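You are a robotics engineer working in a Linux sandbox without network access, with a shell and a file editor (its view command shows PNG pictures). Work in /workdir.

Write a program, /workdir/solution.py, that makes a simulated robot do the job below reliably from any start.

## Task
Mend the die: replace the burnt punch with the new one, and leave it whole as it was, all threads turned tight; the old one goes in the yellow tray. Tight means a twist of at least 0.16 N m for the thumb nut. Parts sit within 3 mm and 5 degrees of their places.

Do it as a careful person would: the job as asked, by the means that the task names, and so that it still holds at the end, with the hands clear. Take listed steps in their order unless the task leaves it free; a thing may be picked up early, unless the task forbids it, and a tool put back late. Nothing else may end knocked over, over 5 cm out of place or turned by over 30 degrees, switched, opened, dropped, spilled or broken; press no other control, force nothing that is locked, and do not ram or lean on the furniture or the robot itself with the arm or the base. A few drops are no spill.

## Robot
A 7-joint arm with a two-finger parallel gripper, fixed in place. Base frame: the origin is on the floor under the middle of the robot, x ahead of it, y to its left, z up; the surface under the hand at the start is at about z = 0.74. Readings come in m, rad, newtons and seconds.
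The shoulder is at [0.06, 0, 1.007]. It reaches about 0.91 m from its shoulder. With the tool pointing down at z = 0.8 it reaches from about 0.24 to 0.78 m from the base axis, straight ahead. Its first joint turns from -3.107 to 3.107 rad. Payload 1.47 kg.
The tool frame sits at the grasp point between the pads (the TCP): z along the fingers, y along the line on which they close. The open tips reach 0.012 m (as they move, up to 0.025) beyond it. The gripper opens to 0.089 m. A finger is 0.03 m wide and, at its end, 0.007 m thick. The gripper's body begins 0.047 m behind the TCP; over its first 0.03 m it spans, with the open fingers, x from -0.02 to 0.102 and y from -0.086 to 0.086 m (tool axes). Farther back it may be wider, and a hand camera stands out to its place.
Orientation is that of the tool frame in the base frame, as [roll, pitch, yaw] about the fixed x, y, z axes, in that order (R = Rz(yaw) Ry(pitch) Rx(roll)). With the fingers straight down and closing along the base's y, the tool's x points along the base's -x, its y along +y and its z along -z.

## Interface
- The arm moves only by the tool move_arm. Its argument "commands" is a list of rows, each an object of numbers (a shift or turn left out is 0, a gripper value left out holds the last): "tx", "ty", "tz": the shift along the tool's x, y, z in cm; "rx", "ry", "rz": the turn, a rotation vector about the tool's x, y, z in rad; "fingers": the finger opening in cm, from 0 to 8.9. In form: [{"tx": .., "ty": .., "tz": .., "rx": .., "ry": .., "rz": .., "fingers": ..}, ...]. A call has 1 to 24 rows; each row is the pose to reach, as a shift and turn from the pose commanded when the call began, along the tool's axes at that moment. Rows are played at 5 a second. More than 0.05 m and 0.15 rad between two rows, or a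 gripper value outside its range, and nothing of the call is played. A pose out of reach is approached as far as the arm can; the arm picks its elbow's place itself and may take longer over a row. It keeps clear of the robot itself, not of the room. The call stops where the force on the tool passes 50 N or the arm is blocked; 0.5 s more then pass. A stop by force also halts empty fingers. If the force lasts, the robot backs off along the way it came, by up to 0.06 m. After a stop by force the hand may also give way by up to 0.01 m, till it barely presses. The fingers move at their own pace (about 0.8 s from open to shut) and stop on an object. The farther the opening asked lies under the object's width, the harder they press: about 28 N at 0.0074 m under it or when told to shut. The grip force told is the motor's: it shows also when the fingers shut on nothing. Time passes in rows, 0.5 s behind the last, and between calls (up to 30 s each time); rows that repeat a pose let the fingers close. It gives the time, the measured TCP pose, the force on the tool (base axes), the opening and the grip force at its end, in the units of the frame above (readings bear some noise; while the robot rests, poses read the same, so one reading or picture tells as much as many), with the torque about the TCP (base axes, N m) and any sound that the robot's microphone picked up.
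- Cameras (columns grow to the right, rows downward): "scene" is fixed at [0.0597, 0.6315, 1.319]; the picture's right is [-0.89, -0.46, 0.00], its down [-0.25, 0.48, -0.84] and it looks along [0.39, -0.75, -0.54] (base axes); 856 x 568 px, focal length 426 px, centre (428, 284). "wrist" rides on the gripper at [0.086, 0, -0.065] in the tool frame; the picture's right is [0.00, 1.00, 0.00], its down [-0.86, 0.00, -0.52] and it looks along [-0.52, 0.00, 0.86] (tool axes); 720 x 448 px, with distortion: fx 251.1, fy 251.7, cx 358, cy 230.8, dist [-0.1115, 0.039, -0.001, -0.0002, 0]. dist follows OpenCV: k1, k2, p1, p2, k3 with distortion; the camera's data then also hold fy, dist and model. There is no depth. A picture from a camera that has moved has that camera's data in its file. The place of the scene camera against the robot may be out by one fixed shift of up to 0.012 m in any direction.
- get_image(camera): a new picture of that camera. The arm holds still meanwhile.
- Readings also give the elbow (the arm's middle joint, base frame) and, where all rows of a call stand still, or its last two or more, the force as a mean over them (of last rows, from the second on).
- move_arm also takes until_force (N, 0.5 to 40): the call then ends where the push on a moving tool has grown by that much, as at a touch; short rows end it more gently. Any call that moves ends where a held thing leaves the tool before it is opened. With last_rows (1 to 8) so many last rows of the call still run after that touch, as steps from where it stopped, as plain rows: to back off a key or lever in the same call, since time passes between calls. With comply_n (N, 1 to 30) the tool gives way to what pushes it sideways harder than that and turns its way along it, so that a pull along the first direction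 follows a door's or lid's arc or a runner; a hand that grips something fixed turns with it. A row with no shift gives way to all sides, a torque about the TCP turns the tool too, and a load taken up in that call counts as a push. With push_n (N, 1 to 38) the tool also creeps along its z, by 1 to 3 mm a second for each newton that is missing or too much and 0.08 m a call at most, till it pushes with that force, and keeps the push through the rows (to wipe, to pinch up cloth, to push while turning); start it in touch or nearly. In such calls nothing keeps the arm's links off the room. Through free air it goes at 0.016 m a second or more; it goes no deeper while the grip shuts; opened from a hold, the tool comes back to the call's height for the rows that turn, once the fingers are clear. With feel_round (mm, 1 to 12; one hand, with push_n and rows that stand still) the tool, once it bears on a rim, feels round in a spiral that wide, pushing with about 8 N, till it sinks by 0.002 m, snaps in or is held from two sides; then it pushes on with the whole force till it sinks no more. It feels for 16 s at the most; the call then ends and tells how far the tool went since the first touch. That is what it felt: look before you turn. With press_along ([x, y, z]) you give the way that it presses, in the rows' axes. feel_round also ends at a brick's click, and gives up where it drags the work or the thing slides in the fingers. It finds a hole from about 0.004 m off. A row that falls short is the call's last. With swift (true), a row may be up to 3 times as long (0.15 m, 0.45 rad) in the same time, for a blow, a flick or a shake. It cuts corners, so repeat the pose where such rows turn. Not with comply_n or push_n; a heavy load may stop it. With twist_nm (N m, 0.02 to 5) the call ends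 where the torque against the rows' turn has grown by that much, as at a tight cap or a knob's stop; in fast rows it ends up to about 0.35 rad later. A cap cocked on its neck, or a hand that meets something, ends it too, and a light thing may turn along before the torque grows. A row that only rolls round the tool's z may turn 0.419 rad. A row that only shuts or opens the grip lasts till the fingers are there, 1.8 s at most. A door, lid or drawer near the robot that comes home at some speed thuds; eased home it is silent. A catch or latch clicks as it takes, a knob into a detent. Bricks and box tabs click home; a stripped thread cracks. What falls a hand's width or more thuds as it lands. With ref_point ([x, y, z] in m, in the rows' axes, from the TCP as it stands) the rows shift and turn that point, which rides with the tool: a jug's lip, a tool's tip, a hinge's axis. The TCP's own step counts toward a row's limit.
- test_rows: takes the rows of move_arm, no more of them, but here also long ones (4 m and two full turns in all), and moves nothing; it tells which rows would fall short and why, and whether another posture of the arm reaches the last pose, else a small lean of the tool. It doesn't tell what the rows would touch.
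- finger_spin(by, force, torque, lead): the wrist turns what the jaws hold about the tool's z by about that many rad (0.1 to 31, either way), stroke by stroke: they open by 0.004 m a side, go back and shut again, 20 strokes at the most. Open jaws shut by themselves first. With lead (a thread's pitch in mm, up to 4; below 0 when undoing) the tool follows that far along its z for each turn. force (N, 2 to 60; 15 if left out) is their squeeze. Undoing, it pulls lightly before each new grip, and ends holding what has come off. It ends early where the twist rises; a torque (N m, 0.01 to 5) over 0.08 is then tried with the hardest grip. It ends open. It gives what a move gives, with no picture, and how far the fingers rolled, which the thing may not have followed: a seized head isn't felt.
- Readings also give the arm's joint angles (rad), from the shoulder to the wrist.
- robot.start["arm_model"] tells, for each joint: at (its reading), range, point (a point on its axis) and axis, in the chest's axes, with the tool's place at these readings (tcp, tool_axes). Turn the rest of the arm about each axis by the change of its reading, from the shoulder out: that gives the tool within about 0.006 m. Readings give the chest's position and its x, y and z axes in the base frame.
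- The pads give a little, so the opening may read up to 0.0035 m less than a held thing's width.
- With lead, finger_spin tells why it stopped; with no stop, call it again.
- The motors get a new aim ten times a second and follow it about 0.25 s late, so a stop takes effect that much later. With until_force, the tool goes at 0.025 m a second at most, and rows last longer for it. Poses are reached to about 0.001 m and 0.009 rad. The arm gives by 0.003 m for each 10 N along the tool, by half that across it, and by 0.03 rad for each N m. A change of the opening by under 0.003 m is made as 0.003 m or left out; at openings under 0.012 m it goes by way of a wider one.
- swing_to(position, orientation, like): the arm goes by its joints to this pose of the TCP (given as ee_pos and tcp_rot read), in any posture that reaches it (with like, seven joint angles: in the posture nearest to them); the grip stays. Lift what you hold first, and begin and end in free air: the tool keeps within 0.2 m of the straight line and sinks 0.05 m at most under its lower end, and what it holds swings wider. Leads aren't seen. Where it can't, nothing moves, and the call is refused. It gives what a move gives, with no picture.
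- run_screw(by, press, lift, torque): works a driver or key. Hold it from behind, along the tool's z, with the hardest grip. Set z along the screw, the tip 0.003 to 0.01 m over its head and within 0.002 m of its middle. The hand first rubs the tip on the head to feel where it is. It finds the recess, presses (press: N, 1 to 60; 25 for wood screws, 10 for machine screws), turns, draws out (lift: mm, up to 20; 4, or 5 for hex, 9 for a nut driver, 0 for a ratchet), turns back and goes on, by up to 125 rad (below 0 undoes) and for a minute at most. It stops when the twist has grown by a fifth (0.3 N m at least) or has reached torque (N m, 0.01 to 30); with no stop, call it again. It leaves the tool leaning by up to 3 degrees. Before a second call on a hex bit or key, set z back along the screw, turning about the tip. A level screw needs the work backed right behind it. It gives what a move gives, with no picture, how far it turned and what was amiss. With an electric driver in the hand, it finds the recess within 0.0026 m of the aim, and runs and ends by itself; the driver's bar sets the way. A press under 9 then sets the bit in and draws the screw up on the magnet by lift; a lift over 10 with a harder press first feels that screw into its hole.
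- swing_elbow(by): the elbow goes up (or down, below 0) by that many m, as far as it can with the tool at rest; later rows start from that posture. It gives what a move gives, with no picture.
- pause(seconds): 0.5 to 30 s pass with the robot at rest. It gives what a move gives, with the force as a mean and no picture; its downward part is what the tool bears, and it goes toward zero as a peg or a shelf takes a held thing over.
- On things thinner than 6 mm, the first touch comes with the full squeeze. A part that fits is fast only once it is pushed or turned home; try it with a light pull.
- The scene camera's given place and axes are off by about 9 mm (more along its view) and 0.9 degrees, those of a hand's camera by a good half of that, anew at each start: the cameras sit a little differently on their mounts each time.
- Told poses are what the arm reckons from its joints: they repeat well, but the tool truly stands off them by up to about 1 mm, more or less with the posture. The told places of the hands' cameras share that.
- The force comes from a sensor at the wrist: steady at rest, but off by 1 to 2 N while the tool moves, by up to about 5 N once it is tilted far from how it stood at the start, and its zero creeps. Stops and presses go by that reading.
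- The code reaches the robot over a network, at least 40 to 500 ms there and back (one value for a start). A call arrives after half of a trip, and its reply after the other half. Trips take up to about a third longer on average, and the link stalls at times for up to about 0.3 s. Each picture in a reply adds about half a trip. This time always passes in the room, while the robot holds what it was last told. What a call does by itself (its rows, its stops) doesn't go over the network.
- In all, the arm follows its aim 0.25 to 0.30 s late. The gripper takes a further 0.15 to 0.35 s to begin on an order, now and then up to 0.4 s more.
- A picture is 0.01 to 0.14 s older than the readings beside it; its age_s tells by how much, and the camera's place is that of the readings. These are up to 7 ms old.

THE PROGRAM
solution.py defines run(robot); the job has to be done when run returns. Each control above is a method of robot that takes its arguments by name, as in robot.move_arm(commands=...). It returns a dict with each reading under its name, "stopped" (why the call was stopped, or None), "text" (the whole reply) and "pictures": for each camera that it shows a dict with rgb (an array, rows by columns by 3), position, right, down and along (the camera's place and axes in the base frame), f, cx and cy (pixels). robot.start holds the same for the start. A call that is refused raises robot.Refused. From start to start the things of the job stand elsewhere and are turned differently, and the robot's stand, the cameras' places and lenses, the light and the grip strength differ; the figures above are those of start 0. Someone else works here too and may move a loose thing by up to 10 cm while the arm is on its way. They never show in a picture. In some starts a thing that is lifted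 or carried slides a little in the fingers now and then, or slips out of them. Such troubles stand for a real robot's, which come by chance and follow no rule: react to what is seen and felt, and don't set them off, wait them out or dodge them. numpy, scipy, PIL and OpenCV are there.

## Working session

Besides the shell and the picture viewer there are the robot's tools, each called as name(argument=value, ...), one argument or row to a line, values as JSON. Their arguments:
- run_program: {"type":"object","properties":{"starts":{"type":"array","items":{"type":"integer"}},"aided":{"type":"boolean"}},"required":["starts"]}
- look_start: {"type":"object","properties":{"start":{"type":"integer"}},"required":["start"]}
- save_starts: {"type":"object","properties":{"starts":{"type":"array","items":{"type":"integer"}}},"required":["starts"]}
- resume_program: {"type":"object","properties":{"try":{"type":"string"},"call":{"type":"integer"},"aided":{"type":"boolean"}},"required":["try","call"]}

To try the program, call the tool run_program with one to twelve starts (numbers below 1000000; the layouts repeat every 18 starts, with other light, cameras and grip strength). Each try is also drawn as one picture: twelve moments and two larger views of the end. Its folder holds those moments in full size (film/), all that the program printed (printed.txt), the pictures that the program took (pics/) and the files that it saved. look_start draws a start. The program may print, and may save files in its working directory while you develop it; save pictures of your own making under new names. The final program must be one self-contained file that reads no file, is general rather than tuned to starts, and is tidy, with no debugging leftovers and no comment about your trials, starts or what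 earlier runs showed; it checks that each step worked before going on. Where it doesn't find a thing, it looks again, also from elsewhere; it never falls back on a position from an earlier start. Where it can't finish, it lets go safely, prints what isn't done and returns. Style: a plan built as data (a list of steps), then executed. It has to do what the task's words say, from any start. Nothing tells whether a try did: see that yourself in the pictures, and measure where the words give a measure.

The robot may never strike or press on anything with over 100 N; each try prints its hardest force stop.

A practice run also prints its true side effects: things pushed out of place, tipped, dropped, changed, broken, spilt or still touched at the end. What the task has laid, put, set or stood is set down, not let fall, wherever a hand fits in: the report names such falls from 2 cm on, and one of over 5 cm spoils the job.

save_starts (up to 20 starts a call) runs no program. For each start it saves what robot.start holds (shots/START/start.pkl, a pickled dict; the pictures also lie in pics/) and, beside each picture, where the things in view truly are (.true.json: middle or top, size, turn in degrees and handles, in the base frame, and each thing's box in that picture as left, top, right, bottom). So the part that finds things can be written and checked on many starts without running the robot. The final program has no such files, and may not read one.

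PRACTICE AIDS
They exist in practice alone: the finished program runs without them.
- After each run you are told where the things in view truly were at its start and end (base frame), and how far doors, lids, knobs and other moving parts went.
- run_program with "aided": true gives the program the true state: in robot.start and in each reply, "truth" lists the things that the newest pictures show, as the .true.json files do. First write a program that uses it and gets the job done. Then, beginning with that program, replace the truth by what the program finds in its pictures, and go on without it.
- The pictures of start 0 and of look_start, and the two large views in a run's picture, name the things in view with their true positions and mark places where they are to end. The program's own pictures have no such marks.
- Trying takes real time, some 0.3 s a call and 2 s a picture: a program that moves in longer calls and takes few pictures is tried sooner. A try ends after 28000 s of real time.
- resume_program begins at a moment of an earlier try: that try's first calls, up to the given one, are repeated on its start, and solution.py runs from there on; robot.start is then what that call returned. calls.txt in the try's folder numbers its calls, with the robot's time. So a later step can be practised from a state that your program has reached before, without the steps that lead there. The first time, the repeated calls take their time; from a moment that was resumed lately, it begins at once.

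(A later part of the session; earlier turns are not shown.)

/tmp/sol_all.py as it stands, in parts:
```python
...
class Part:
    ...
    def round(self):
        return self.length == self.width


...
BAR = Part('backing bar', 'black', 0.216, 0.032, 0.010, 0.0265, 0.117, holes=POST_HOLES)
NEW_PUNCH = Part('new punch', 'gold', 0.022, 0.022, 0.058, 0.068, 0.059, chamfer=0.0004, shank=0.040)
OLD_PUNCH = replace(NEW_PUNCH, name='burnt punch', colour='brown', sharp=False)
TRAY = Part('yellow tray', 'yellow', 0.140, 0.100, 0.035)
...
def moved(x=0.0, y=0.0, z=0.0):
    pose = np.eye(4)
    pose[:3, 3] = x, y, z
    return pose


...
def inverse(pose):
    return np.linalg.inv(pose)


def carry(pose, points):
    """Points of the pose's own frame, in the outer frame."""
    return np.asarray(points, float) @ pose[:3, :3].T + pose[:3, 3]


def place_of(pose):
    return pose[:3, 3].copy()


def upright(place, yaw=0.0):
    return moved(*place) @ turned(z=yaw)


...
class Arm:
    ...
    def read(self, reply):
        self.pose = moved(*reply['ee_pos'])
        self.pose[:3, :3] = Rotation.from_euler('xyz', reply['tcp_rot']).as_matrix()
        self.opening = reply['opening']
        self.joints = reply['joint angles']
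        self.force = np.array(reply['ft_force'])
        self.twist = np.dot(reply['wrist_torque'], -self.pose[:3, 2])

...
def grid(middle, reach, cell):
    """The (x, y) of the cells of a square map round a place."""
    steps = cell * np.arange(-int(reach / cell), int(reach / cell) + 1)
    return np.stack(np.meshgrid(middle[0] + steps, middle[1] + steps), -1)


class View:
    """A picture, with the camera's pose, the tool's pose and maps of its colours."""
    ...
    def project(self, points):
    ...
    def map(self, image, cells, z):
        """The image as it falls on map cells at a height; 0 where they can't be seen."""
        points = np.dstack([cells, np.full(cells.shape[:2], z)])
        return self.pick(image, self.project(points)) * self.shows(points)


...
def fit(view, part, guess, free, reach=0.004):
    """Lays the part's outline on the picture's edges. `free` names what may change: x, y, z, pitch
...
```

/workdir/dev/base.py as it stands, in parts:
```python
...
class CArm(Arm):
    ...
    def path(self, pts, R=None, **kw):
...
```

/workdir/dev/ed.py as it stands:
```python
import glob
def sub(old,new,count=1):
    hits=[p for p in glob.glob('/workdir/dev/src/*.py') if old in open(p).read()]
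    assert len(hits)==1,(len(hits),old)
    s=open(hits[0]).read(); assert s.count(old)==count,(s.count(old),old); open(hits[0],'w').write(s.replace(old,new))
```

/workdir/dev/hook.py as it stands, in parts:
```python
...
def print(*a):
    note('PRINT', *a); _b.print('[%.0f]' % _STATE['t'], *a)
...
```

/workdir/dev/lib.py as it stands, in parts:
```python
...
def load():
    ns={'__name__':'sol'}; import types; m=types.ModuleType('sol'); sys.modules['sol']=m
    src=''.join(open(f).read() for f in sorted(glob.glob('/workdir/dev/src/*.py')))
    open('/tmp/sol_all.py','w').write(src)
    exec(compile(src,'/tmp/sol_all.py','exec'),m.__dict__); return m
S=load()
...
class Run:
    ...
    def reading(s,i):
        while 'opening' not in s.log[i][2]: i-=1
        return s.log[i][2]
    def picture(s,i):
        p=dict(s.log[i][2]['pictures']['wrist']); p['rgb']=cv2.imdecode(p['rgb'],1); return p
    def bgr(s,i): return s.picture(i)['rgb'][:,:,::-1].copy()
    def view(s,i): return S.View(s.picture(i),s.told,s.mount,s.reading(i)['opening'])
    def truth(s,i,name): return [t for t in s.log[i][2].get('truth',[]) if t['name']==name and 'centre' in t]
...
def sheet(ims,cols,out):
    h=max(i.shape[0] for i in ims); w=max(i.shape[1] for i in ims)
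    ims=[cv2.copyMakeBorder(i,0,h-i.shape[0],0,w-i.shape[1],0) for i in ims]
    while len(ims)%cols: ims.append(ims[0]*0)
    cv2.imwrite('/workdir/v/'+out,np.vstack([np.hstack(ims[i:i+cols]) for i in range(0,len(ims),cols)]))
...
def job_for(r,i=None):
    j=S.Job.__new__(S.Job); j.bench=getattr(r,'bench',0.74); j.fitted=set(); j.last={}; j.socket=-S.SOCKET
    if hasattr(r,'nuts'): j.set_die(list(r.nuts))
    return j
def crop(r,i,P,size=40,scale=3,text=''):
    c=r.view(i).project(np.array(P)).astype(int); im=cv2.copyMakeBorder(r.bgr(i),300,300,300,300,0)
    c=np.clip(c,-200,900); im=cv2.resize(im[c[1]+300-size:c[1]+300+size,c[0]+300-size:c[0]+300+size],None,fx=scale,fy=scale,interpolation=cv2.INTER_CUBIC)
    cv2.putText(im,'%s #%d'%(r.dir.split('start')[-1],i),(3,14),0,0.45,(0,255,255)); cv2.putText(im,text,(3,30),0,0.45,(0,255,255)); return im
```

View /workdir/v/p.png

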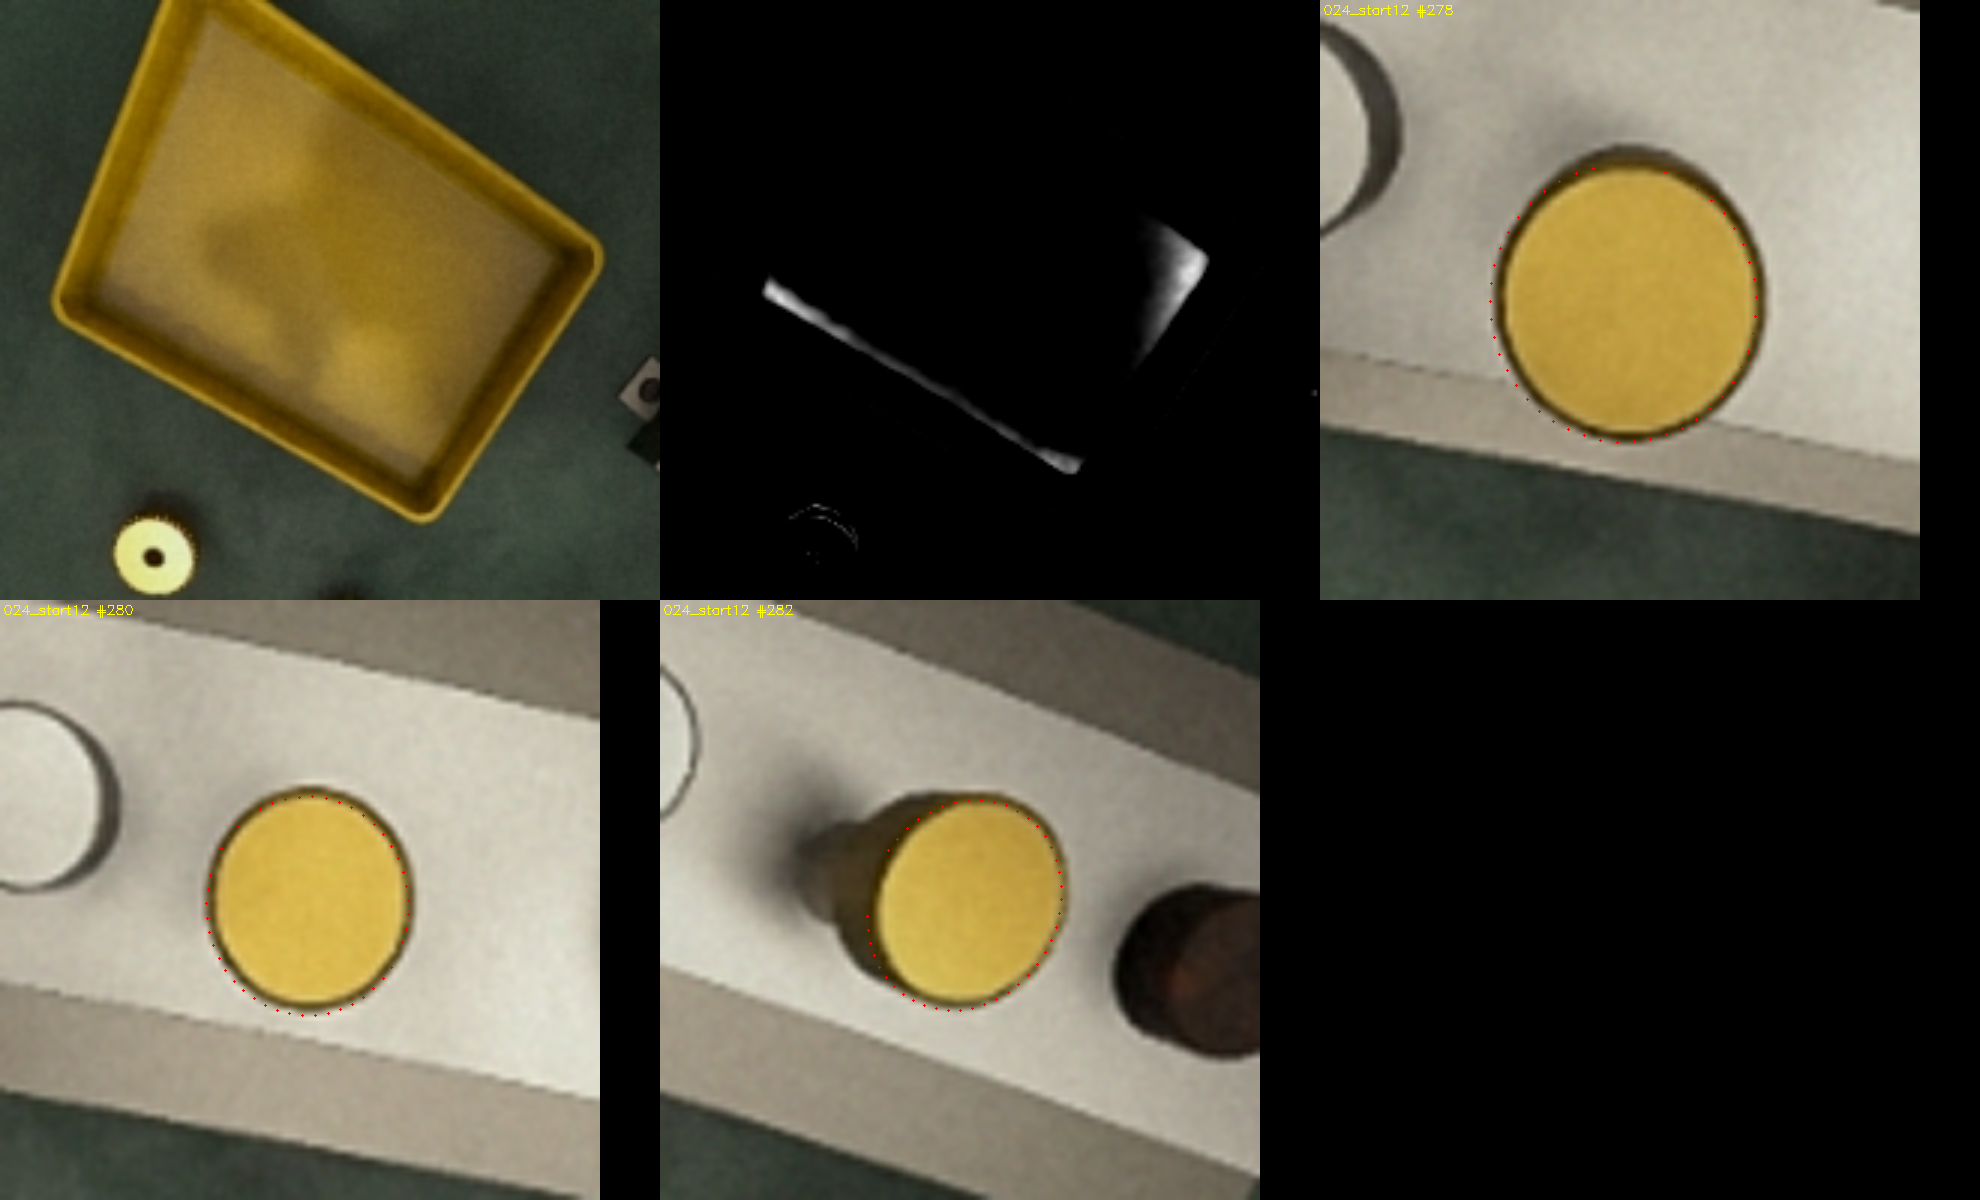

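```bash
cd /workdir/dev; ls ../runs | tr '\n' ' '; cat > t.py <<'E'
from lib import *
import re
out=[]
for d in sorted(glob.glob('/workdir/runs/0*')):
    if not os.path.exists(d+'/notes.txt') or not os.path.exists(d+'/log.pkl'): continue
    try: r=Run(d.split('/')[-1])
    except Exception as e: continue
    if not hasattr(r,'nuts') or r.told is None: continue
    for m in re.finditer(r'#(\d+)\]\s+find yellow tray -> <yellow tray \[([^\]]*)\]/\[([^\]]*)\]',r.txt):
        i=int(m.group(1))-1
        if not r.log[i][2].get('pictures'): continue
        p=np.array(m.group(2).split(),float); y=np.radians(float(m.group(3).split()[2])); pose=S.upright(p,y)
        t=r.truth(i,'burnt punch'); inside=None
        if 'truth' in r.log[i][2]:
            inside=bool(t) and np.all(np.abs(S.carry(S.inverse(pose),t[0]['centre'])[:2])<[0.07,0.05])
        pic=r.picture(i)
        out.append((d.split('/')[-1],i,pose,inside,pic,r.told,r.mount,r.reading(i)['opening'],r.bench))
pickle.dump(out,open('/tmp/trays.pkl','wb')); print(len(out),sum(bool(o[3]) for o in out))
E
python t.py
```

```text
002_start12 003_start12 004_start12 005_start12 006_start12 007_start12 008_start12 009_start12 010_start12 011_start12 012_start12 013_start12 014_start13 015_start0 015_start15 015_start5 016_start0 016_start1 016_start12 016_start15 016_start17 016_start2 016_start5 016_start6 017_start1 017_start15 017_start2 017_start21 017_start22 017_start25 017_start26 017_start27 017_start28 017_start29 017_start31 017_start5 018_start15 018_start22 018_start25 018_start26 018_start28 018_start29 018_start31 018_start5 019_start0 019_start1 019_start2 019_start3 019_start4 019_start6 019_start7 019_start8 020_start0 020_start12 020_start15 020_start8 021_start0 021_start12 021_start13 021_start15 021_start2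 021_start8 022_start12 022_start13 022_start15 023_start12 023_start13 023_start15 023_start2 024_start1 024_start12 024_start13 024_start17 024_start5 024_start7 111 79
```

```bash
cd /workdir/dev; cat > t.py <<'E'
from lib import *
D=pickle.load(open('/tmp/trays.pkl','rb')); res=[]; ims=[]
for name,i,pose,inside,pic,told,mount,op,bench in D:
    v=S.View(pic,told,mount,op)
    cells=S.grid(S.place_of(pose),0.08,0.001)
    local=np.abs(S.carry(S.inverse(pose),np.dstack([cells,np.zeros(cells.shape[:2])])))
    inner=(local[...,0]<0.066)&(local[...,1]<0.046)
    brown=v.map(v.colour['brown'],cells,bench+0.035)*inner
    r,g,b=cv2.split(cv2.GaussianBlur(pic['rgb'].astype(np.float32),(0,0),1.0))
    G=v.map(g,cells,bench+0.035); ok=inner&(G>0); med=np.median(G[ok])
    a=[np.sum(brown*(G<k*med)) for k in (0.4,0.5,0.6)]
    res.append((bool(inside),name,i,int(brown.sum()),[int(x) for x in a],int(med),int(np.sum(ok&(G<0.4*med)))))
    c=v.project(S.carry(pose,(0,0,0.02))).astype(int); im=cv2.copyMakeBorder(pic['rgb'][:,:,::-1],200,200,200,200,0)[c[1]+200-90:c[1]+200+90,c[0]+200-90:c[0]+200+90].copy()
    cv2.putText(im,'%s %d'%(name[:3]+name[9:],i),(2,12),0,0.45,(255,255,255)); ims.append(im)
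pos=sorted([x for x in res if x[0]],key=lambda x:x[4][1]); neg=sorted([x for x in res if not x[0]],key=lambda x:-x[3])
for x in pos[:8]: print(x)
print()
for x in neg[:8]: print(x)
sheet([ims[res.index(x)] for x in pos[:8]+neg[:8]],8,'p.png')
E
python t.py
```

```text
(True, '018_start31', 213, 311, [298, 305, 307], 123, 819)
(True, '018_start31', 444, 312, [298, 308, 311], 135, 765)
(True, '017_start2', 209, 404, [326, 329, 342], 114, 1029)
(True, '017_start2', 233, 421, [326, 329, 346], 110, 1045)
(True, '017_start2', 257, 420, [328, 329, 346], 112, 1035)
(True, '017_start5', 256, 363, [329, 329, 329], 98, 507)
(True, '017_start2', 269, 426, [330, 333, 354], 112, 1054)
(True, '017_start21', 261, 420, [331, 333, 334], 98, 713)

(False, '024_start12', 213, 261, [0, 0, 0], 105, 241)
(False, '024_start12', 200, 236, [0, 0, 0], 107, 247)
(False, '018_start15', 222, 153, [0, 0, 4], 111, 289)
(False, '024_start7', 186, 125, [0, 0, 1], 103, 445)
(False, '017_start27', 189, 84, [0, 0, 0], 98, 393)
(False, '017_start15', 190, 63, [0, 1, 4], 123, 270)
(False, '019_start0', 200, 59, [0, 0, 0], 119, 312)
(False, '024_start1', 190, 48, [0, 0, 11], 116, 331)
```

View /workdir/v/p.png

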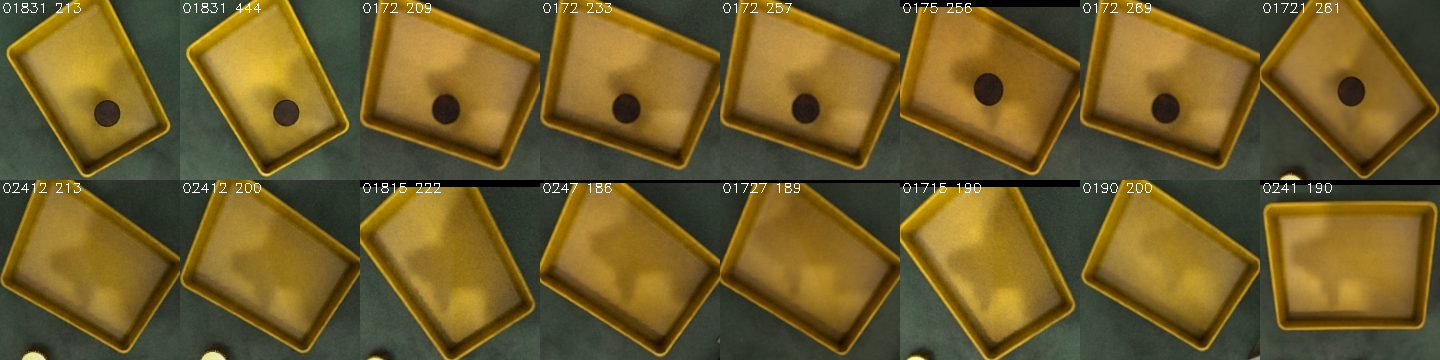

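```bash
cd /workdir/dev; cat > t.py <<'E'
from lib import *
import re
D=[]
for d in sorted(glob.glob('/workdir/runs/0*')):
    if not os.path.exists(d+'/notes.txt') or not os.path.exists(d+'/log.pkl'): continue
    try: r=Run(d.split('/')[-1])
    except Exception as e: continue
    if not hasattr(r,'nuts') or r.told is None: continue
    for m in re.finditer(r'#(\d+)\]\s+find new punch -> <new punch \[([^\]]*)\]/\[([^\]]*)\]',r.txt):
        i=int(m.group(1))-1
        if not r.log[i][2].get('pictures'): continue
        t=r.truth(i,'new punch')
        if not t or abs(t[0].get('tilt') or 0)>3: continue
        D.append((d.split('/')[-1],i,S.upright(np.array(m.group(2).split(),float)),np.array(t[0]['centre']),r.picture(i),r.told,r.mount,r.reading(i)['opening']))
r=Run('024_start12')
for i in (278,280,282): D.append(('024_start12',i,S.upright((0.6047,0.0987,0.8391)),np.array([0.605,0.098,0.868]),r.picture(i),r.told,r.mount,0.07))
pickle.dump(D,open('/tmp/punches.pkl','wb'))
V=[S.View(*d[4:]) for d in D]
for ch in (0.0002,0.0004,0.0006,0.0007,0.0009):
    part=S.replace(S.NEW_PUNCH,chamfer=ch); E=[];M=[]
    for d,v in zip(D,V):
        p,met=S.fit(v,part,d[2]@S.moved(0.0007,-0.0007),'x y'); E.append(np.linalg.norm(p[:2,3]-d[3][:2])*1000); M.append(met)
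    M=np.array(M);E=np.array(E); print(ch,len(E),'err mean %.2f max %.2f'%(E.mean(),E.max()),'met low',np.sort(M)[:8].round(2),'last',M[-3:].round(2))
E
python t.py
```

```text
0.0002 39 err mean 0.74 max 1.70 met low [0.44 0.45 0.46 0.5  0.52 0.52 0.52 0.52] last [0.52 0.46 0.45]
0.0004 39 err mean 0.65 max 1.45 met low [0.46 0.5  0.52 0.62 0.63 0.71 0.81 0.9 ] last [0.5  0.46 0.52]
0.0006 39 err mean 0.60 max 1.33 met low [0.56 0.6  0.67 0.76 0.79 0.96 1.   1.  ] last [0.6  0.56 0.67]
0.0007 39 err mean 0.59 max 1.31 met low [0.71 0.88 0.97 0.98 1.   1.   1.   1.  ] last [1.   0.71 0.88]
0.0009 39 err mean 0.63 max 1.23 met low [0.69 0.81 0.85 0.94 0.96 0.96 0.96 1.  ] last [1. 1. 1.]
```

```bash
cd /workdir/dev; python - <<'E'
from ed import sub
sub("0.059, chamfer=0.0004","0.059, chamfer=0.0008")
sub("""        return np.sum(tray.view.map(tray.view.colour['brown'], cells, self.bench + TRAY.height) * inner) > 200
""","""        brown, shade = (tray.view.map(image, cells, self.bench + TRAY.height)[inner]
                        for image in (tray.view.colour['brown'], tray.view.brightness))
        return np.sum(brown[shade < 0.6 * np.median(shade)]) > 120
""")
E
cat > t.py <<'E'
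from lib import *
D=pickle.load(open('/tmp/trays.pkl','rb')); res=[]
for name,i,pose,inside,pic,told,mount,op,bench in D:
    v=S.View(pic,told,mount,op)
    cells=S.grid(S.place_of(pose),0.08,0.001)
    local=np.abs(S.carry(S.inverse(pose),np.dstack([cells,np.zeros(cells.shape[:2])])))
    inner=(local[...,0]<0.066)&(local[...,1]<0.046)
    brown,shade=(v.map(im,cells,bench+0.035)[inner] for im in (v.colour['brown'],v.brightness))
    res.append((bool(inside),[int(np.sum(brown[shade<k*np.median(shade)])) for k in (0.6,0.7,0.8)]))
print(np.min([x[1] for x in res if x[0]],0),np.max([x[1] for x in res if not x[0]],0))
E
python t.py; cd ../runs;  for s in 7; do echo "#### $s"; sed -n '/== put the burnt/,$p' 024_start$s/notes.txt | grep -v "nut_is\|release\|sight" | cut -c1-210 | head -75; done
```

```text
[307 308 309] [10 39 72]
#### 7
[ 378 #183] == put the burnt punch in the tray
[ 383 #187]    find yellow tray -> <yellow tray [0.6906 0.3884 0.7403]/[ 0.   0.  88.4] 2.14> 
[ 383 #187]    best_hold <burnt punch [0.6599 0.0946 0.7993]/[ 0.  0. 90.] 0.00> -> [0.6599 0.0928 0.8676]/[180.   -5.7  90. ] 
[ 409 #199] DROPPED burnt punch die frame [ 0.248 -0.018  0.12 ] opening 0.0
[ 409 #199] PRINT put the burnt punch in the tray: the burnt punch slipped out of the fingers
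[ 415 #204]    find yellow tray -> <yellow tray [0.6906 0.3885 0.7403]/[ 0.   0.  88.4] 2.14> 
[ 415 #204]    in_tray -> True 
[ 415 #204] == put the new punch in
[ 428 #208]    find new punch -> <new punch [ 0.5488 -0.0852  0.7403]/[0. 0. 0.] 2.20> 
[ 428 #208]    best_hold <new punch [ 0.5488 -0.0852  0.7403]/[0. 0. 0.] 2.20> -> [ 0.5488 -0.0852  0.8083]/[180.   0.   0.] 
[ 454 #220] DROPPED new punch die frame [-0.046 -0.     0.246] opening 0.0
[ 454 #220] PRINT put the new punch in: the new punch slipped out of the fingers
[ 458 #222]       TRUE ['new punch [-0.018 -0.     0.108] tilt 83']
[ 467 #224]    find new punch -> <new punch(side) [0.6602 0.1421 0.8393]/[ 0.  0. 92.] 0.85> 
[ 467 #224]    best_hold <new punch(side) [0.6602 0.1421 0.8393]/[ 0.  0. 92.] 0.85> -> [0.6601 0.1439 0.8661]/[180.    5.7  92. ] 
[ 493 #233]    bring -> [0.6572 0.1512 0.8663]/[-180.     5.7   14.2] [0.0013 0.     0.027 ]/[180.    5.7   0. ]
[ 503 #238]    tip_up new punch(side) -> None [ 0.19  0.56  0.06  2.39  0.01 -1.16 -0.04]
[ 597 #273]    find new punch -> <new punch(side) [ 0.6738 -0.2709  0.7403]/[   0.    0. -172.] 0.72> 
[ 597 #273]    best_hold <new punch(side) [ 0.6738 -0.2709  0.7403]/[   0.    0. -172.] 0.72> -> None 
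[ 597 #273]    best_hold <new punch(side) [ 0.6738 -0.2709  0.7403]/[   0.    0. -172.] 0.72> -> None 
[ 618 #280]    drag <new punch(side) [ 0.6738 -0.2709  0.7403]/[   0.    0. -172.] 0.72> -> None 
[ 629 #285]    find new punch -> <new punch(side) [ 0.6783 -0.2724  0.7403]/[   0.    0. -148.] 0.72> 
[ 629 #285]    best_hold <new punch(side) [ 0.6783 -0.2724  0.7403]/[   0.    0. -148.] 0.72> -> None 
[ 629 #285]    best_hold <new punch(side) [ 0.6783 -0.2724  0.7403]/[   0.    0. -148.] 0.72> -> None 
[ 651 #292] PRINT put the new punch in: the arm was stopped on its way
[ 662 #297]    find new punch -> <new punch(side) [ 0.6663 -0.2229  0.7403]/[  0.   0. 180.] 0.73> 
[ 662 #297]    best_hold <new punch(side) [ 0.6663 -0.2229  0.7403]/[  0.   0. 180.] 0.73> -> None 
[ 662 #297]    best_hold <new punch(side) [ 0.6663 -0.2229  0.7403]/[  0.   0. 180.] 0.73> -> None 
[ 684 #304]    drag <new punch(side) [ 0.6663 -0.2229  0.7403]/[  0.   0. 180.] 0.73> -> None 
[ 693 #309]    find new punch -> <new punch(side) [ 0.6543 -0.2004  0.7403]/[0. 0. 0.] 0.72> 
[ 693 #309]    best_hold <new punch(side) [ 0.6543 -0.2004  0.7403]/[0. 0. 0.] 0.72> -> None 
[ 693 #309]    best_hold <new punch(side) [ 0.6543 -0.2004  0.7403]/[0. 0. 0.] 0.72> -> None 
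[ 715 #316]    drag <new punch(side) [ 0.6543 -0.2004  0.7403]/[0. 0. 0.] 0.72> -> None 
[ 724 #321]    find new punch -> <new punch(side) [ 0.6693 -0.2109  0.7403]/[  0.   0. 180.] 0.73> 
[ 724 #321]    best_hold <new punch(side) [ 0.6693 -0.2109  0.7403]/[  0.   0. 180.] 0.73> -> None 
[ 724 #321]    best_hold <new punch(side) [ 0.6693 -0.2109  0.7403]/[  0.   0. 180.] 0.73> -> None 
[ 746 #328] PRINT put the new punch in: the arm was stopped on its way
[ 757 #333]    find new punch -> <new punch(side) [ 0.6184 -0.1962  0.7403]/[  0.   0. 180.] 0.74> 
[ 757 #333]    best_hold <new punch(side) [ 0.6184 -0.1962  0.7403]/[  0.   0. 180.] 0.74> -> None 
[ 757 #333]    best_hold <new punch(side) [ 0.6184 -0.1962  0.7403]/[  0.   0. 180.] 0.74> -> None 
[ 778 #340] PRINT put the new punch in: the arm was stopped on its way
[ 787 #345]    find new punch -> <new punch(side) [ 0.6139 -0.1602  0.7403]/[0. 0. 0.] 0.72> 
[ 787 #345]    best_hold <new punch(side) [ 0.6139 -0.1602  0.7403]/[0. 0. 0.] 0.72> -> None 
[ 787 #345]    best_hold <new punch(side) [ 0.6139 -0.1602  0.7403]/[0. 0. 0.] 0.72> -> None 
[ 809 #352]    drag <new punch(side) [ 0.6139 -0.1602  0.7403]/[0. 0. 0.] 0.72> -> None 
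[ 818 #357]    find new punch -> <new punch(side) [ 0.6214 -0.1797  0.7403]/[   0.    0. -168.] 0.72> 
[ 818 #357]    best_hold <new punch(side) [ 0.6214 -0.1797  0.7403]/[   0.    0. -168.] 0.72> -> None 
[ 818 #357]    best_hold <new punch(side) [ 0.6214 -0.1797  0.7403]/[   0.    0. -168.] 0.72> -> None 
[ 839 #364]    drag <new punch(side) [ 0.6214 -0.1797  0.7403]/[   0.    0. -168.] 0.72> -> None 
[ 849 #369]    find new punch -> <new punch(side) [ 0.567  -0.1794  0.7403]/[   0.    0. -168.] 0.72> 
[ 849 #369]    best_hold <new punch(side) [ 0.567  -0.1794  0.7403]/[   0.    0. -168.] 0.72> -> None 
[ 849 #369]    best_hold <new punch(side) [ 0.567  -0.1794  0.7403]/[   0.    0. -168.] 0.72> -> None 
[ 870 #376]    drag <new punch(side) [ 0.567  -0.1794  0.7403]/[   0.    0. -168.] 0.72> -> None 
[ 879 #381]    find new punch -> <new punch(side) [ 0.5505 -0.1629  0.7403]/[ 0.  0. 12.] 0.72> 
[ 879 #381]    best_hold <new punch(side) [ 0.5505 -0.1629  0.7403]/[ 0.  0. 12.] 0.72> -> None 
[ 879 #381]    best_hold <new punch(side) [ 0.5505 -0.1629  0.7403]/[ 0.  0. 12.] 0.72> -> None 
[ 900 #388]    drag <new punch(side) [ 0.5505 -0.1629  0.7403]/[ 0.  0. 12.] 0.72> -> None 
[ 910 #393]    find new punch -> <new punch(side) [ 0.5685 -0.1809  0.7403]/[   0.    0. -168.] 0.72> 
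[ 910 #393]    best_hold <new punch(side) [ 0.5685 -0.1809  0.7403]/[   0.    0. -168.] 0.72> -> None 
[ 910 #393]    best_hold <new punch(side) [ 0.5685 -0.1809  0.7403]/[   0.    0. -168.] 0.72> -> None 
[ 932 #400]    drag <new punch(side) [ 0.5685 -0.1809  0.7403]/[   0.    0. -168.] 0.72> -> None 
[ 943 #405]    find new punch -> <new punch(side) [ 0.5565 -0.1494  0.7403]/[ 0.  0. 12.] 0.72> 
[ 943 #405]    best_hold <new punch(side) [ 0.5565 -0.1494  0.7403]/[ 0.  0. 12.] 0.72> -> None 
[ 943 #405]    best_hold <new punch(side) [ 0.5565 -0.1494  0.7403]/[ 0.  0. 12.] 0.72> -> None 
[ 965 #412]    drag <new punch(side) [ 0.5565 -0.1494  0.7403]/[ 0.  0. 12.] 0.72> -> None 
[ 975 #417]    find new punch -> <new punch(side) [ 0.531  -0.1149  0.7403]/[   0.    0. -168.] 0.72> 
[ 975 #417]    best_hold <new punch(side) [ 0.531  -0.1149  0.7403]/[   0.    0. -168.] 0.72> -> None 
[ 975 #417]    best_hold <new punch(side) [ 0.531  -0.1149  0.7403]/[   0.    0. -168.] 0.72> -> None 
[ 996 #424]    drag <new punch(side) [ 0.531  -0.1149  0.7403]/[   0.    0. -168.] 0.72> -> None 
[1007 #429]    find new punch -> <new punch(side) [ 0.522  -0.1239  0.7403]/[ 0.  0. 12.] 0.72> 
[1007 #429]    best_hold <new punch(side) [ 0.522  -0.1239  0.7403]/[ 0.  0. 12.] 0.72> -> None 
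[1007 #429]    best_hold <new punch(side) [ 0.522  -0.1239  0.7403]/[ 0.  0. 12.] 0.72> -> None 
[1028 #436]    drag <new punch(side) [ 0.522  -0.1239  0.7403]/[ 0.  0. 12.] 0.72> -> None 
[1028 #436] PRINT put the new punch in: no hold was found on the new punch
[1038 #441]    find new punch -> <new punch(side) [ 0.5325 -0.1134  0.7403]/[   0.    0. -168.] 0.72> 
```

```bash
cd /workdir/dev; cat > t.py <<'E'
from lib import *
r=Run('024_start7'); ims=[]
def two(r,i,P):
    v=r.view(i); a=crop(r,i,P,50,4); c=v.project(np.array(P)).astype(int)
    g=cv2.copyMakeBorder((v.colour['gold']*255).astype(np.uint8),300,300,300,300,0)[c[1]+250:c[1]+350,c[0]+250:c[0]+350]
    print(i,r.bgr(i)[c[1],c[0]][::-1])
    return [a,cv2.cvtColor(cv2.resize(g,None,fx=4,fy=4),cv2.COLOR_GRAY2BGR)]
ims+=two(r,272,(0.6738,-0.2709,0.751))+two(r,223,(0.6602,0.1421,0.85))
ims+=two(Run('024_start12'),234,(0.5119,0.0986,0.751))
r=Run('024_start5'); m=re.search(r'#(\d+)\]\s+find new punch -> <new punch\(side\) \[([^\]]*)\]',r.txt); print(m.group(0)); P=np.array(m.group(2).split(),float)+(0,0,.011)
ims+=two(r,int(m.group(1))-1,P)
sheet(ims,4,'p.png')
E
python t.py; cd ../runs;  for s in 5; do echo "#### $s"; sed -n '/== put the burnt/,$p' 024_start$s/notes.txt | grep -v "nut_is\|release\|sight" | cut -c1-210 | head -32; done
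```

```text
272 [143  59  23]
223 [169 129  50]
234 [194 159  74]
#247]    find new punch -> <new punch(side) [ 0.6406 -0.5458  0.7413]
246 [255 210  99]
#### 5
[ 424 #186] == put the burnt punch in the tray
[ 429 #190]    find yellow tray -> <yellow tray [ 0.7264 -0.2064  0.7413]/[ 0.   0.  51.9] 2.14> 
[ 429 #190]    best_hold <burnt punch [ 0.5687 -0.4357  0.8003]/[ 0.  0. 45.] 0.00> -> [ 0.5687 -0.4357  0.8683]/[180.   0.  45.] 
[ 452 #200] DROPPED burnt punch die frame [0.032 0.015 0.246] opening 0.0
[ 452 #200] PRINT put the burnt punch in the tray: the burnt punch slipped out of the fingers
[ 458 #204]    find yellow tray -> <yellow tray [ 0.7266 -0.2064  0.7413]/[ 0.   0.  51.9] 2.14> 
[ 458 #204]    in_tray -> False 
[ 469 #208]    find burnt punch -> <burnt punch [ 0.5823 -0.4179  0.8403]/[0. 0. 0.] 0.96> 
[ 469 #208]    best_hold <burnt punch [ 0.5823 -0.4179  0.8403]/[0. 0. 0.] 0.96> -> [ 0.5823 -0.4179  0.9083]/[180.   0. -45.] 
[ 504 #217]    bring -> [ 0.7264 -0.2063  0.8133]/[180.   -0.2 -17.2] [-0.0001  0.      0.0681]/[180.   -0.2   0. ]
[ 519 #227]    find yellow tray -> <yellow tray [ 0.7264 -0.2064  0.7413]/[ 0.   0.  51.9] 2.14> 
[ 519 #227]    in_tray -> True 
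[ 519 #227] == put the new punch in
[ 533 #231]    find new punch -> <new punch [ 0.5463 -0.5921  0.7413]/[0. 0. 0.] 2.20> 
[ 533 #231]    best_hold <new punch [ 0.5463 -0.5921  0.7413]/[0. 0. 0.] 2.20> -> [ 0.5424 -0.5899  0.8112]/[180.  -14.3 -30. ] 
[ 558 #241] HEARD ['heard: thud']
[ 561 #243] DROPPED new punch die frame [-0.116 -0.05   0.246] opening 0.0
[ 561 #243] PRINT put the new punch in: the new punch slipped out of the fingers
[ 563 #245]       TRUE ['new punch [-0.056 -0.119  0.009] tilt 84']
[ 571 #247]    find new punch -> <new punch(side) [ 0.6406 -0.5458  0.7413]/[   0.    0. -108.] 1.00> 
[ 571 #247]    best_hold <new punch(side) [ 0.6406 -0.5458  0.7413]/[   0.    0. -108.] 1.00> -> None 
[ 571 #247]    best_hold <new punch(side) [ 0.6406 -0.5458  0.7413]/[   0.    0. -108.] 1.00> -> None 
[ 576 #249] PRINT put the new punch in: the new punch lies where the hand cannot get at it
[ 585 #253]    find new punch -> <new punch(side) [ 0.6406 -0.5458  0.7413]/[   0.    0. -108.] 1.00> 
[ 585 #253]    best_hold <new punch(side) [ 0.6406 -0.5458  0.7413]/[   0.    0. -108.] 1.00> -> None 
[ 585 #253]    best_hold <new punch(side) [ 0.6406 -0.5458  0.7413]/[   0.    0. -108.] 1.00> -> None 
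[ 590 #255] PRINT put the new punch in: the new punch lies where the hand cannot get at it
[ 600 #259]    find new punch -> <new punch(side) [ 0.6406 -0.5458  0.7413]/[   0.    0. -108.] 1.00> 
[ 600 #259]    best_hold <new punch(side) [ 0.6406 -0.5458  0.7413]/[   0.    0. -108.] 1.00> -> None 
[ 600 #259]    best_hold <new punch(side) [ 0.6406 -0.5458  0.7413]/[   0.    0. -108.] 1.00> -> None 
[ 605 #261] PRINT put the new punch in: the new punch lies where the hand cannot get at it
[ 614 #265]    find new punch -> <new punch(side) [ 0.6406 -0.5458  0.7413]/[   0.    0. -108.] 1.00> 
```

View /workdir/v/p.png

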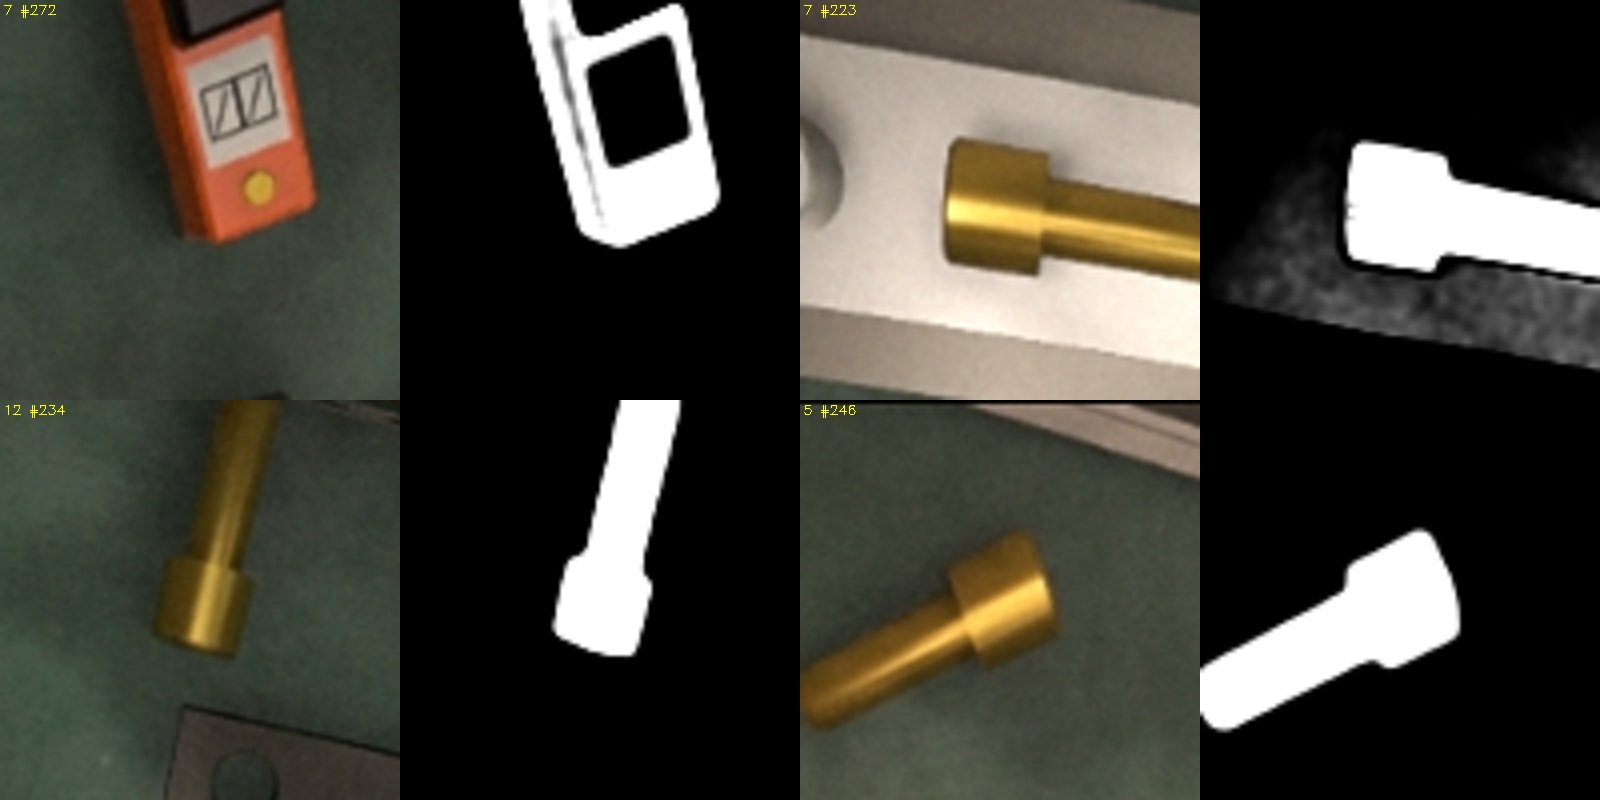

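```bash
cd /workdir/dev; cat > t.py <<'E'
from lib import *
import re
for d in sorted(glob.glob('/workdir/runs/0*')):
    if not os.path.exists(d+'/notes.txt'): continue
    L=open(d+'/notes.txt').read().split('\n')
    hits=[k for k,l in enumerate(L) if 'slipped out' in l and 'DROPPED' not in L[k-1]]
    if not hits: continue
    r=Run(d.split('/')[-1]); j=job_for(r)
    for k in hits:
        n=int(re.search(r'#(\d+)\]',L[k]).group(1))-1
        what=re.search(r'the ([a-z ]*) slipped',L[k]).group(1).split(': the ')[-1]
        e=S.carry(S.inverse(j.die),r.reading(n)['ee_pos'])
        g=n
        while g>0 and not (r.log[g][0]=='move_arm' and r.log[g][1]['commands'][0].get('fingers')==0): g-=1
        s=S.carry(S.inverse(j.die),r.reading(g)['ee_pos'])
        nxt=[l for l in L[k:k+30] if 'find ' in l and what.split()[-1] in l]
        p=np.array(re.search(r'\[([^\]\[]*)\]/',nxt[0]).group(1).split(),float) if nxt else None
        print(d.split('/')[-1],what,'from',s.round(2),'noticed',e.round(2),'found',None if p is None else S.carry(S.inverse(j.die),p).round(2),'side' if nxt and '(side)' in nxt[0] else '')
E
python t.py
cat > t2.py <<'E'
from lib import *
D=pickle.load(open('/tmp/punches.pkl','rb')); H=[]
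for d in D:
    v=S.View(*d[4:]); r,g,b=cv2.split(cv2.GaussianBlur(d[4]['rgb'].astype(np.float32),(0,0),1.0)+3)
    c=v.project(S.carry(d[2],(0,0,0.05))).astype(int); sl=np.s_[c[1]-20:c[1]+20,c[0]-20:c[0]+20]
    m=v.colour['gold'][sl]>0.8; h=((r-g)/np.maximum(r-b,1))[sl][m]; H.append(np.percentile(h,[50,97]))
print(np.sort(np.array(H),0).T.round(2))
for name,i,P in (('024_start5',246,(0.6406,-0.5458,0.752)),('024_start7',272,(0.6738,-0.2709,0.751))):
    r_=Run(name); v=r_.view(i); r,g,b=cv2.split(cv2.GaussianBlur(r_.picture(i)['rgb'].astype(np.float32),(0,0),1.0)+3)
    c=v.project(np.array(P)).astype(int); sl=np.s_[c[1]-40:c[1]+40,c[0]-40:c[0]+40]
    m=v.colour['gold'][sl]>0.8; print(np.percentile(((r-g)/np.maximum(r-b,1))[sl][m],[3,10,50,90,97]))
E
python t2.py
```

```text
017_start29 left thumb nut from [ 0.09 -0.    0.18] noticed [0.09 0.   0.21] found [ 0.09 -0.    0.15] 
017_start5 top plate from [-0.   -0.    0.15] noticed [-0.   -0.    0.19] found [-0.    0.    0.13] 
018_start15 right thumb nut from [-0.09  0.    0.18] noticed [-0.09 -0.    0.21] found [-0.09  0.    0.15] 
018_start15 left thumb nut from [0.09 0.   0.18] noticed [0.25 0.2  0.09] found [0.25 0.2  0.  ] 
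018_start15 backing bar from [0.   0.14 0.03] noticed [0.   0.14 0.05] found [-0.09  0.14  0.  ] 
018_start22 left thumb nut from [0.17 0.16 0.03] noticed [0.17 0.16 0.05] found [0.17 0.16 0.  ] 
018_start28 top plate from [0.   0.   0.15] noticed [-0.    0.23  0.05] found [-0.    0.23  0.  ] 
018_start31 right thumb nut from [0.17 0.24 0.03] noticed [0.13 0.2  0.21] found [0.15 0.22 0.  ] 
019_start1 right thumb nut from [-0.09 -0.    0.18] noticed [0.13 0.21 0.21] found [0.07 0.15 0.  ] 
019_start6 left thumb nut from [0.09 0.   0.18] noticed [0.2  0.16 0.13] found [0.2  0.16 0.  ] 
019_start8 left thumb nut from [ 0.09 -0.    0.18] noticed [0.09 0.   0.21] found [ 0.09 -0.    0.15] 
020_start0 right thumb nut from [-0.09  0.    0.18] noticed [-0.09  0.    0.2 ] found [-0.09  0.    0.15] 
020_start0 right thumb nut from [-0.    0.    0.17] noticed [-0.    0.    0.21] found [0.01 0.01 0.14] side
020_start0 right thumb nut from [0.01 0.01 0.17] noticed [0.24 0.19 0.21] found [0.23 0.19 0.  ] 
020_start0 right thumb nut from [0.22 0.19 0.03] noticed [0.06 0.07 0.22] found [-0.2  -0.04  0.  ] side
020_start8 right thumb nut from [0.25 0.17 0.03] noticed [0.25 0.17 0.16] found [0.23 0.2  0.  ] 
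020_start8 right thumb nut from [0.   0.   0.17] noticed [0.25 0.17 0.15] found [0.18 0.25 0.  ] 
021_start15 right thumb nut from [-0.    0.    0.17] noticed [-0.   0.   0.2] found [0.   0.01 0.14] side
021_start8 right thumb nut from [0.25 0.18 0.03] noticed [0.22 0.16 0.2 ] found [0.24 0.16 0.  ] 
024_start5 right thumb nut from [-0.09 -0.    0.18] noticed [0.25 0.17 0.08] found [0.25 0.17 0.  ] 
[[-0.09 -0.03  0.    0.    0.    0.01  0.06  0.14  0.15  0.18  0.18  0.19  0.19  0.19  0.19  0.19  0.19  0.19  0.19  0.19  0.2   0.2   0.2   0.2   0.21  0.23  0.23  0.24  0.25  0.25  0.25  0.25
   0.25  0.26  0.26  0.27  0.27  0.29  0.29]
 [ 0.1   0.1   0.11  0.14  0.2   0.21  0.21  0.22  0.22  0.25  0.25  0.25  0.25  0.26  0.26  0.26  0.26  0.26  0.27  0.27  0.27  0.27  0.27  0.27  0.27  0.27  0.27  0.28  0.28  0.29  0.3   0.3
   0.33  0.33  0.34  0.34  0.35  0.37  0.44]]
[0.2656 0.298  0.3611 0.3851 0.3928]
[0.4515 0.585  0.7101 0.7629 0.7726]
```

```bash
cd /workdir/runs;  for s in 13 1; do echo "#### $s"; sed -n '/== put the burnt/,/== put the backing/p' 024_start$s/notes.txt | grep -v "nut_is\|release\|sight" | cut -c1-190 | head -42; done
```

```text
#### 13
[ 385 #183] == put the burnt punch in the tray
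[ 390 #187]    find yellow tray -> <yellow tray [0.647  0.5726 0.7395]/[ 0.   0.  75.2] 2.13> 
[ 390 #187]    best_hold <burnt punch [0.6595 0.2433 0.7985]/[ 0.   0.  89.9] 0.00> -> [0.6595 0.2494 0.8691]/[180.  -20.1 -90.1] 
[ 414 #196] HEARD ['heard: thud']
[ 417 #198] DROPPED burnt punch die frame [0.128 0.014 0.246] opening 0.0
[ 417 #198] PRINT put the burnt punch in the tray: the burnt punch slipped out of the fingers
[ 420 #200]       TRUE ['burnt punch [0.213 0.089 0.011] tilt 84']
[ 422 #202]    find yellow tray -> <yellow tray [0.6468 0.5725 0.7395]/[ 0.   0.  75.2] 2.15> 
[ 422 #202]    in_tray -> False 
[ 434 #206]    find burnt punch -> <burnt punch(side) [0.559  0.5182 0.7395]/[  0.   0. 124.] 0.96> 
[ 434 #206]    best_hold <burnt punch(side) [0.559  0.5182 0.7395]/[  0.   0. 124.] 0.96> -> None 
[ 434 #206]    best_hold <burnt punch(side) [0.559  0.5182 0.7395]/[  0.   0. 124.] 0.96> -> None 
[ 458 #213] PRINT put the burnt punch in the tray: the arm was stopped on its way
[ 464 #216]       TRUE ['burnt punch [0.245 0.123 0.011] tilt 84']
[ 466 #218]    find yellow tray -> <yellow tray [0.6468 0.5725 0.7395]/[ 0.   0.  75.2] 2.15> 
[ 466 #218]    in_tray -> False 
[ 478 #222]    find burnt punch -> <burnt punch(side) [0.526  0.5497 0.7395]/[  0.   0. 124.] 0.96> 
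[ 478 #222]    best_hold <burnt punch(side) [0.526  0.5497 0.7395]/[  0.   0. 124.] 0.96> -> [0.5295 0.5446 0.7686]/[180.  -20.1 124. ] 
[ 510 #234]    bring -> [0.6428 0.5506 0.7724]/[180.  -20.1  44.3] [-0.0036  0.      0.0295]/[180.  -20.1   0. ]
[ 510 #235]       TRUE ['burnt punch [0.255 0.025 0.061] tilt 82']
[ 522 #242]       TRUE ['burnt punch [0.255 0.025 0.015] tilt 84']
[ 524 #244]    find yellow tray -> <yellow tray [0.6468 0.5726 0.7395]/[ 0.   0.  75.2] 2.13> 
[ 524 #244]    in_tray -> True 
[ 524 #244] == put the new punch in
[ 535 #248]    find new punch -> <new punch [0.67   0.0759 0.7395]/[0. 0. 0.] 2.20> 
[ 535 #248]    best_hold <new punch [0.67   0.0759 0.7395]/[0. 0. 0.] 2.20> -> [0.67   0.0759 0.8075]/[180.   0.  15.] 
[ 564 #261] DROPPED new punch die frame [-0.046 -0.     0.212] opening 0.0
[ 564 #261] PRINT put the new punch in: the new punch slipped out of the fingers
[ 576 #265]    find new punch -> <new punch [0.6587 0.2434 0.7985]/[0. 0. 0.] 1.92> 
[ 576 #265]    best_hold <new punch [0.6587 0.2434 0.7985]/[0. 0. 0.] 1.92> -> [0.6587 0.2434 0.8665]/[180.   0.  75.] 
[ 600 #274]    bring -> [0.6595 0.2431 0.8669]/[-180.     0.1   89.9] [0.0003 0.     0.0684]/[180.    0.1   0. ]
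[ 619 #283]    touch new punch -> -0.0001 
[ 619 #283] == put the backing bar back
#### 1
[ 463 #187] == put the burnt punch in the tray
[ 469 #191]    find yellow tray -> <yellow tray [0.6448 0.2588 0.7402]/[  0.    0.  114.2] 2.13> 
[ 469 #191]    best_hold <burnt punch [ 0.7104 -0.0058  0.7992]/[ 0.   0.  90.1] 0.00> -> [ 0.7104 -0.0058  0.8672]/[180.    0.  -89.9] 
[ 495 #199] HEARD ['heard: thud']
[ 499 #201] DROPPED burnt punch die frame [0.211 0.064 0.246] opening 0.0
[ 499 #201] PRINT put the burnt punch in the tray: the burnt punch slipped out of the fingers
[ 502 #203]       TRUE ['burnt punch [0.232 0.033 0.014] tilt 84']
[ 504 #205]    find yellow tray -> <yellow tray [0.6429 0.2575 0.7402]/[  0.    0.  113.7] 2.13> 
[ 504 #205]    in_tray -> True 
[ 504 #205] == put the new punch in
[ 516 #209]    find new punch -> <new punch [ 0.7831 -0.1553  0.7402]/[0. 0. 0.] 2.20> 
[ 516 #209]    best_hold <new punch [ 0.7831 -0.1553  0.7402]/[0. 0. 0.] 2.20> -> [ 0.7807 -0.154   0.8091]/[180.   -8.6 -30. ] 
[ 551 #222] DROPPED new punch die frame [-0.042  0.     0.18 ] opening 0.0
[ 551 #222] PRINT put the new punch in: the new punch slipped out of the fingers
[ 720 #271]    find new punch -> <new punch [ 0.7106 -0.0048  0.7992]/[0. 0. 0.] 1.65> 
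[ 720 #271]    best_hold <new punch [ 0.7106 -0.0048  0.7992]/[0. 0. 0.] 1.65> -> [ 0.7106 -0.0048  0.8672]/[180.   0. -60.] 
[ 749 #280]    bring -> [ 0.7104 -0.0056  0.8673]/[180.   -0.2 -89.9] [0.     0.     0.0681]/[180.   -0.2   0. ]
[ 772 #289]    touch new punch -> -0.0001 
[ 772 #289] == put the backing bar back
```

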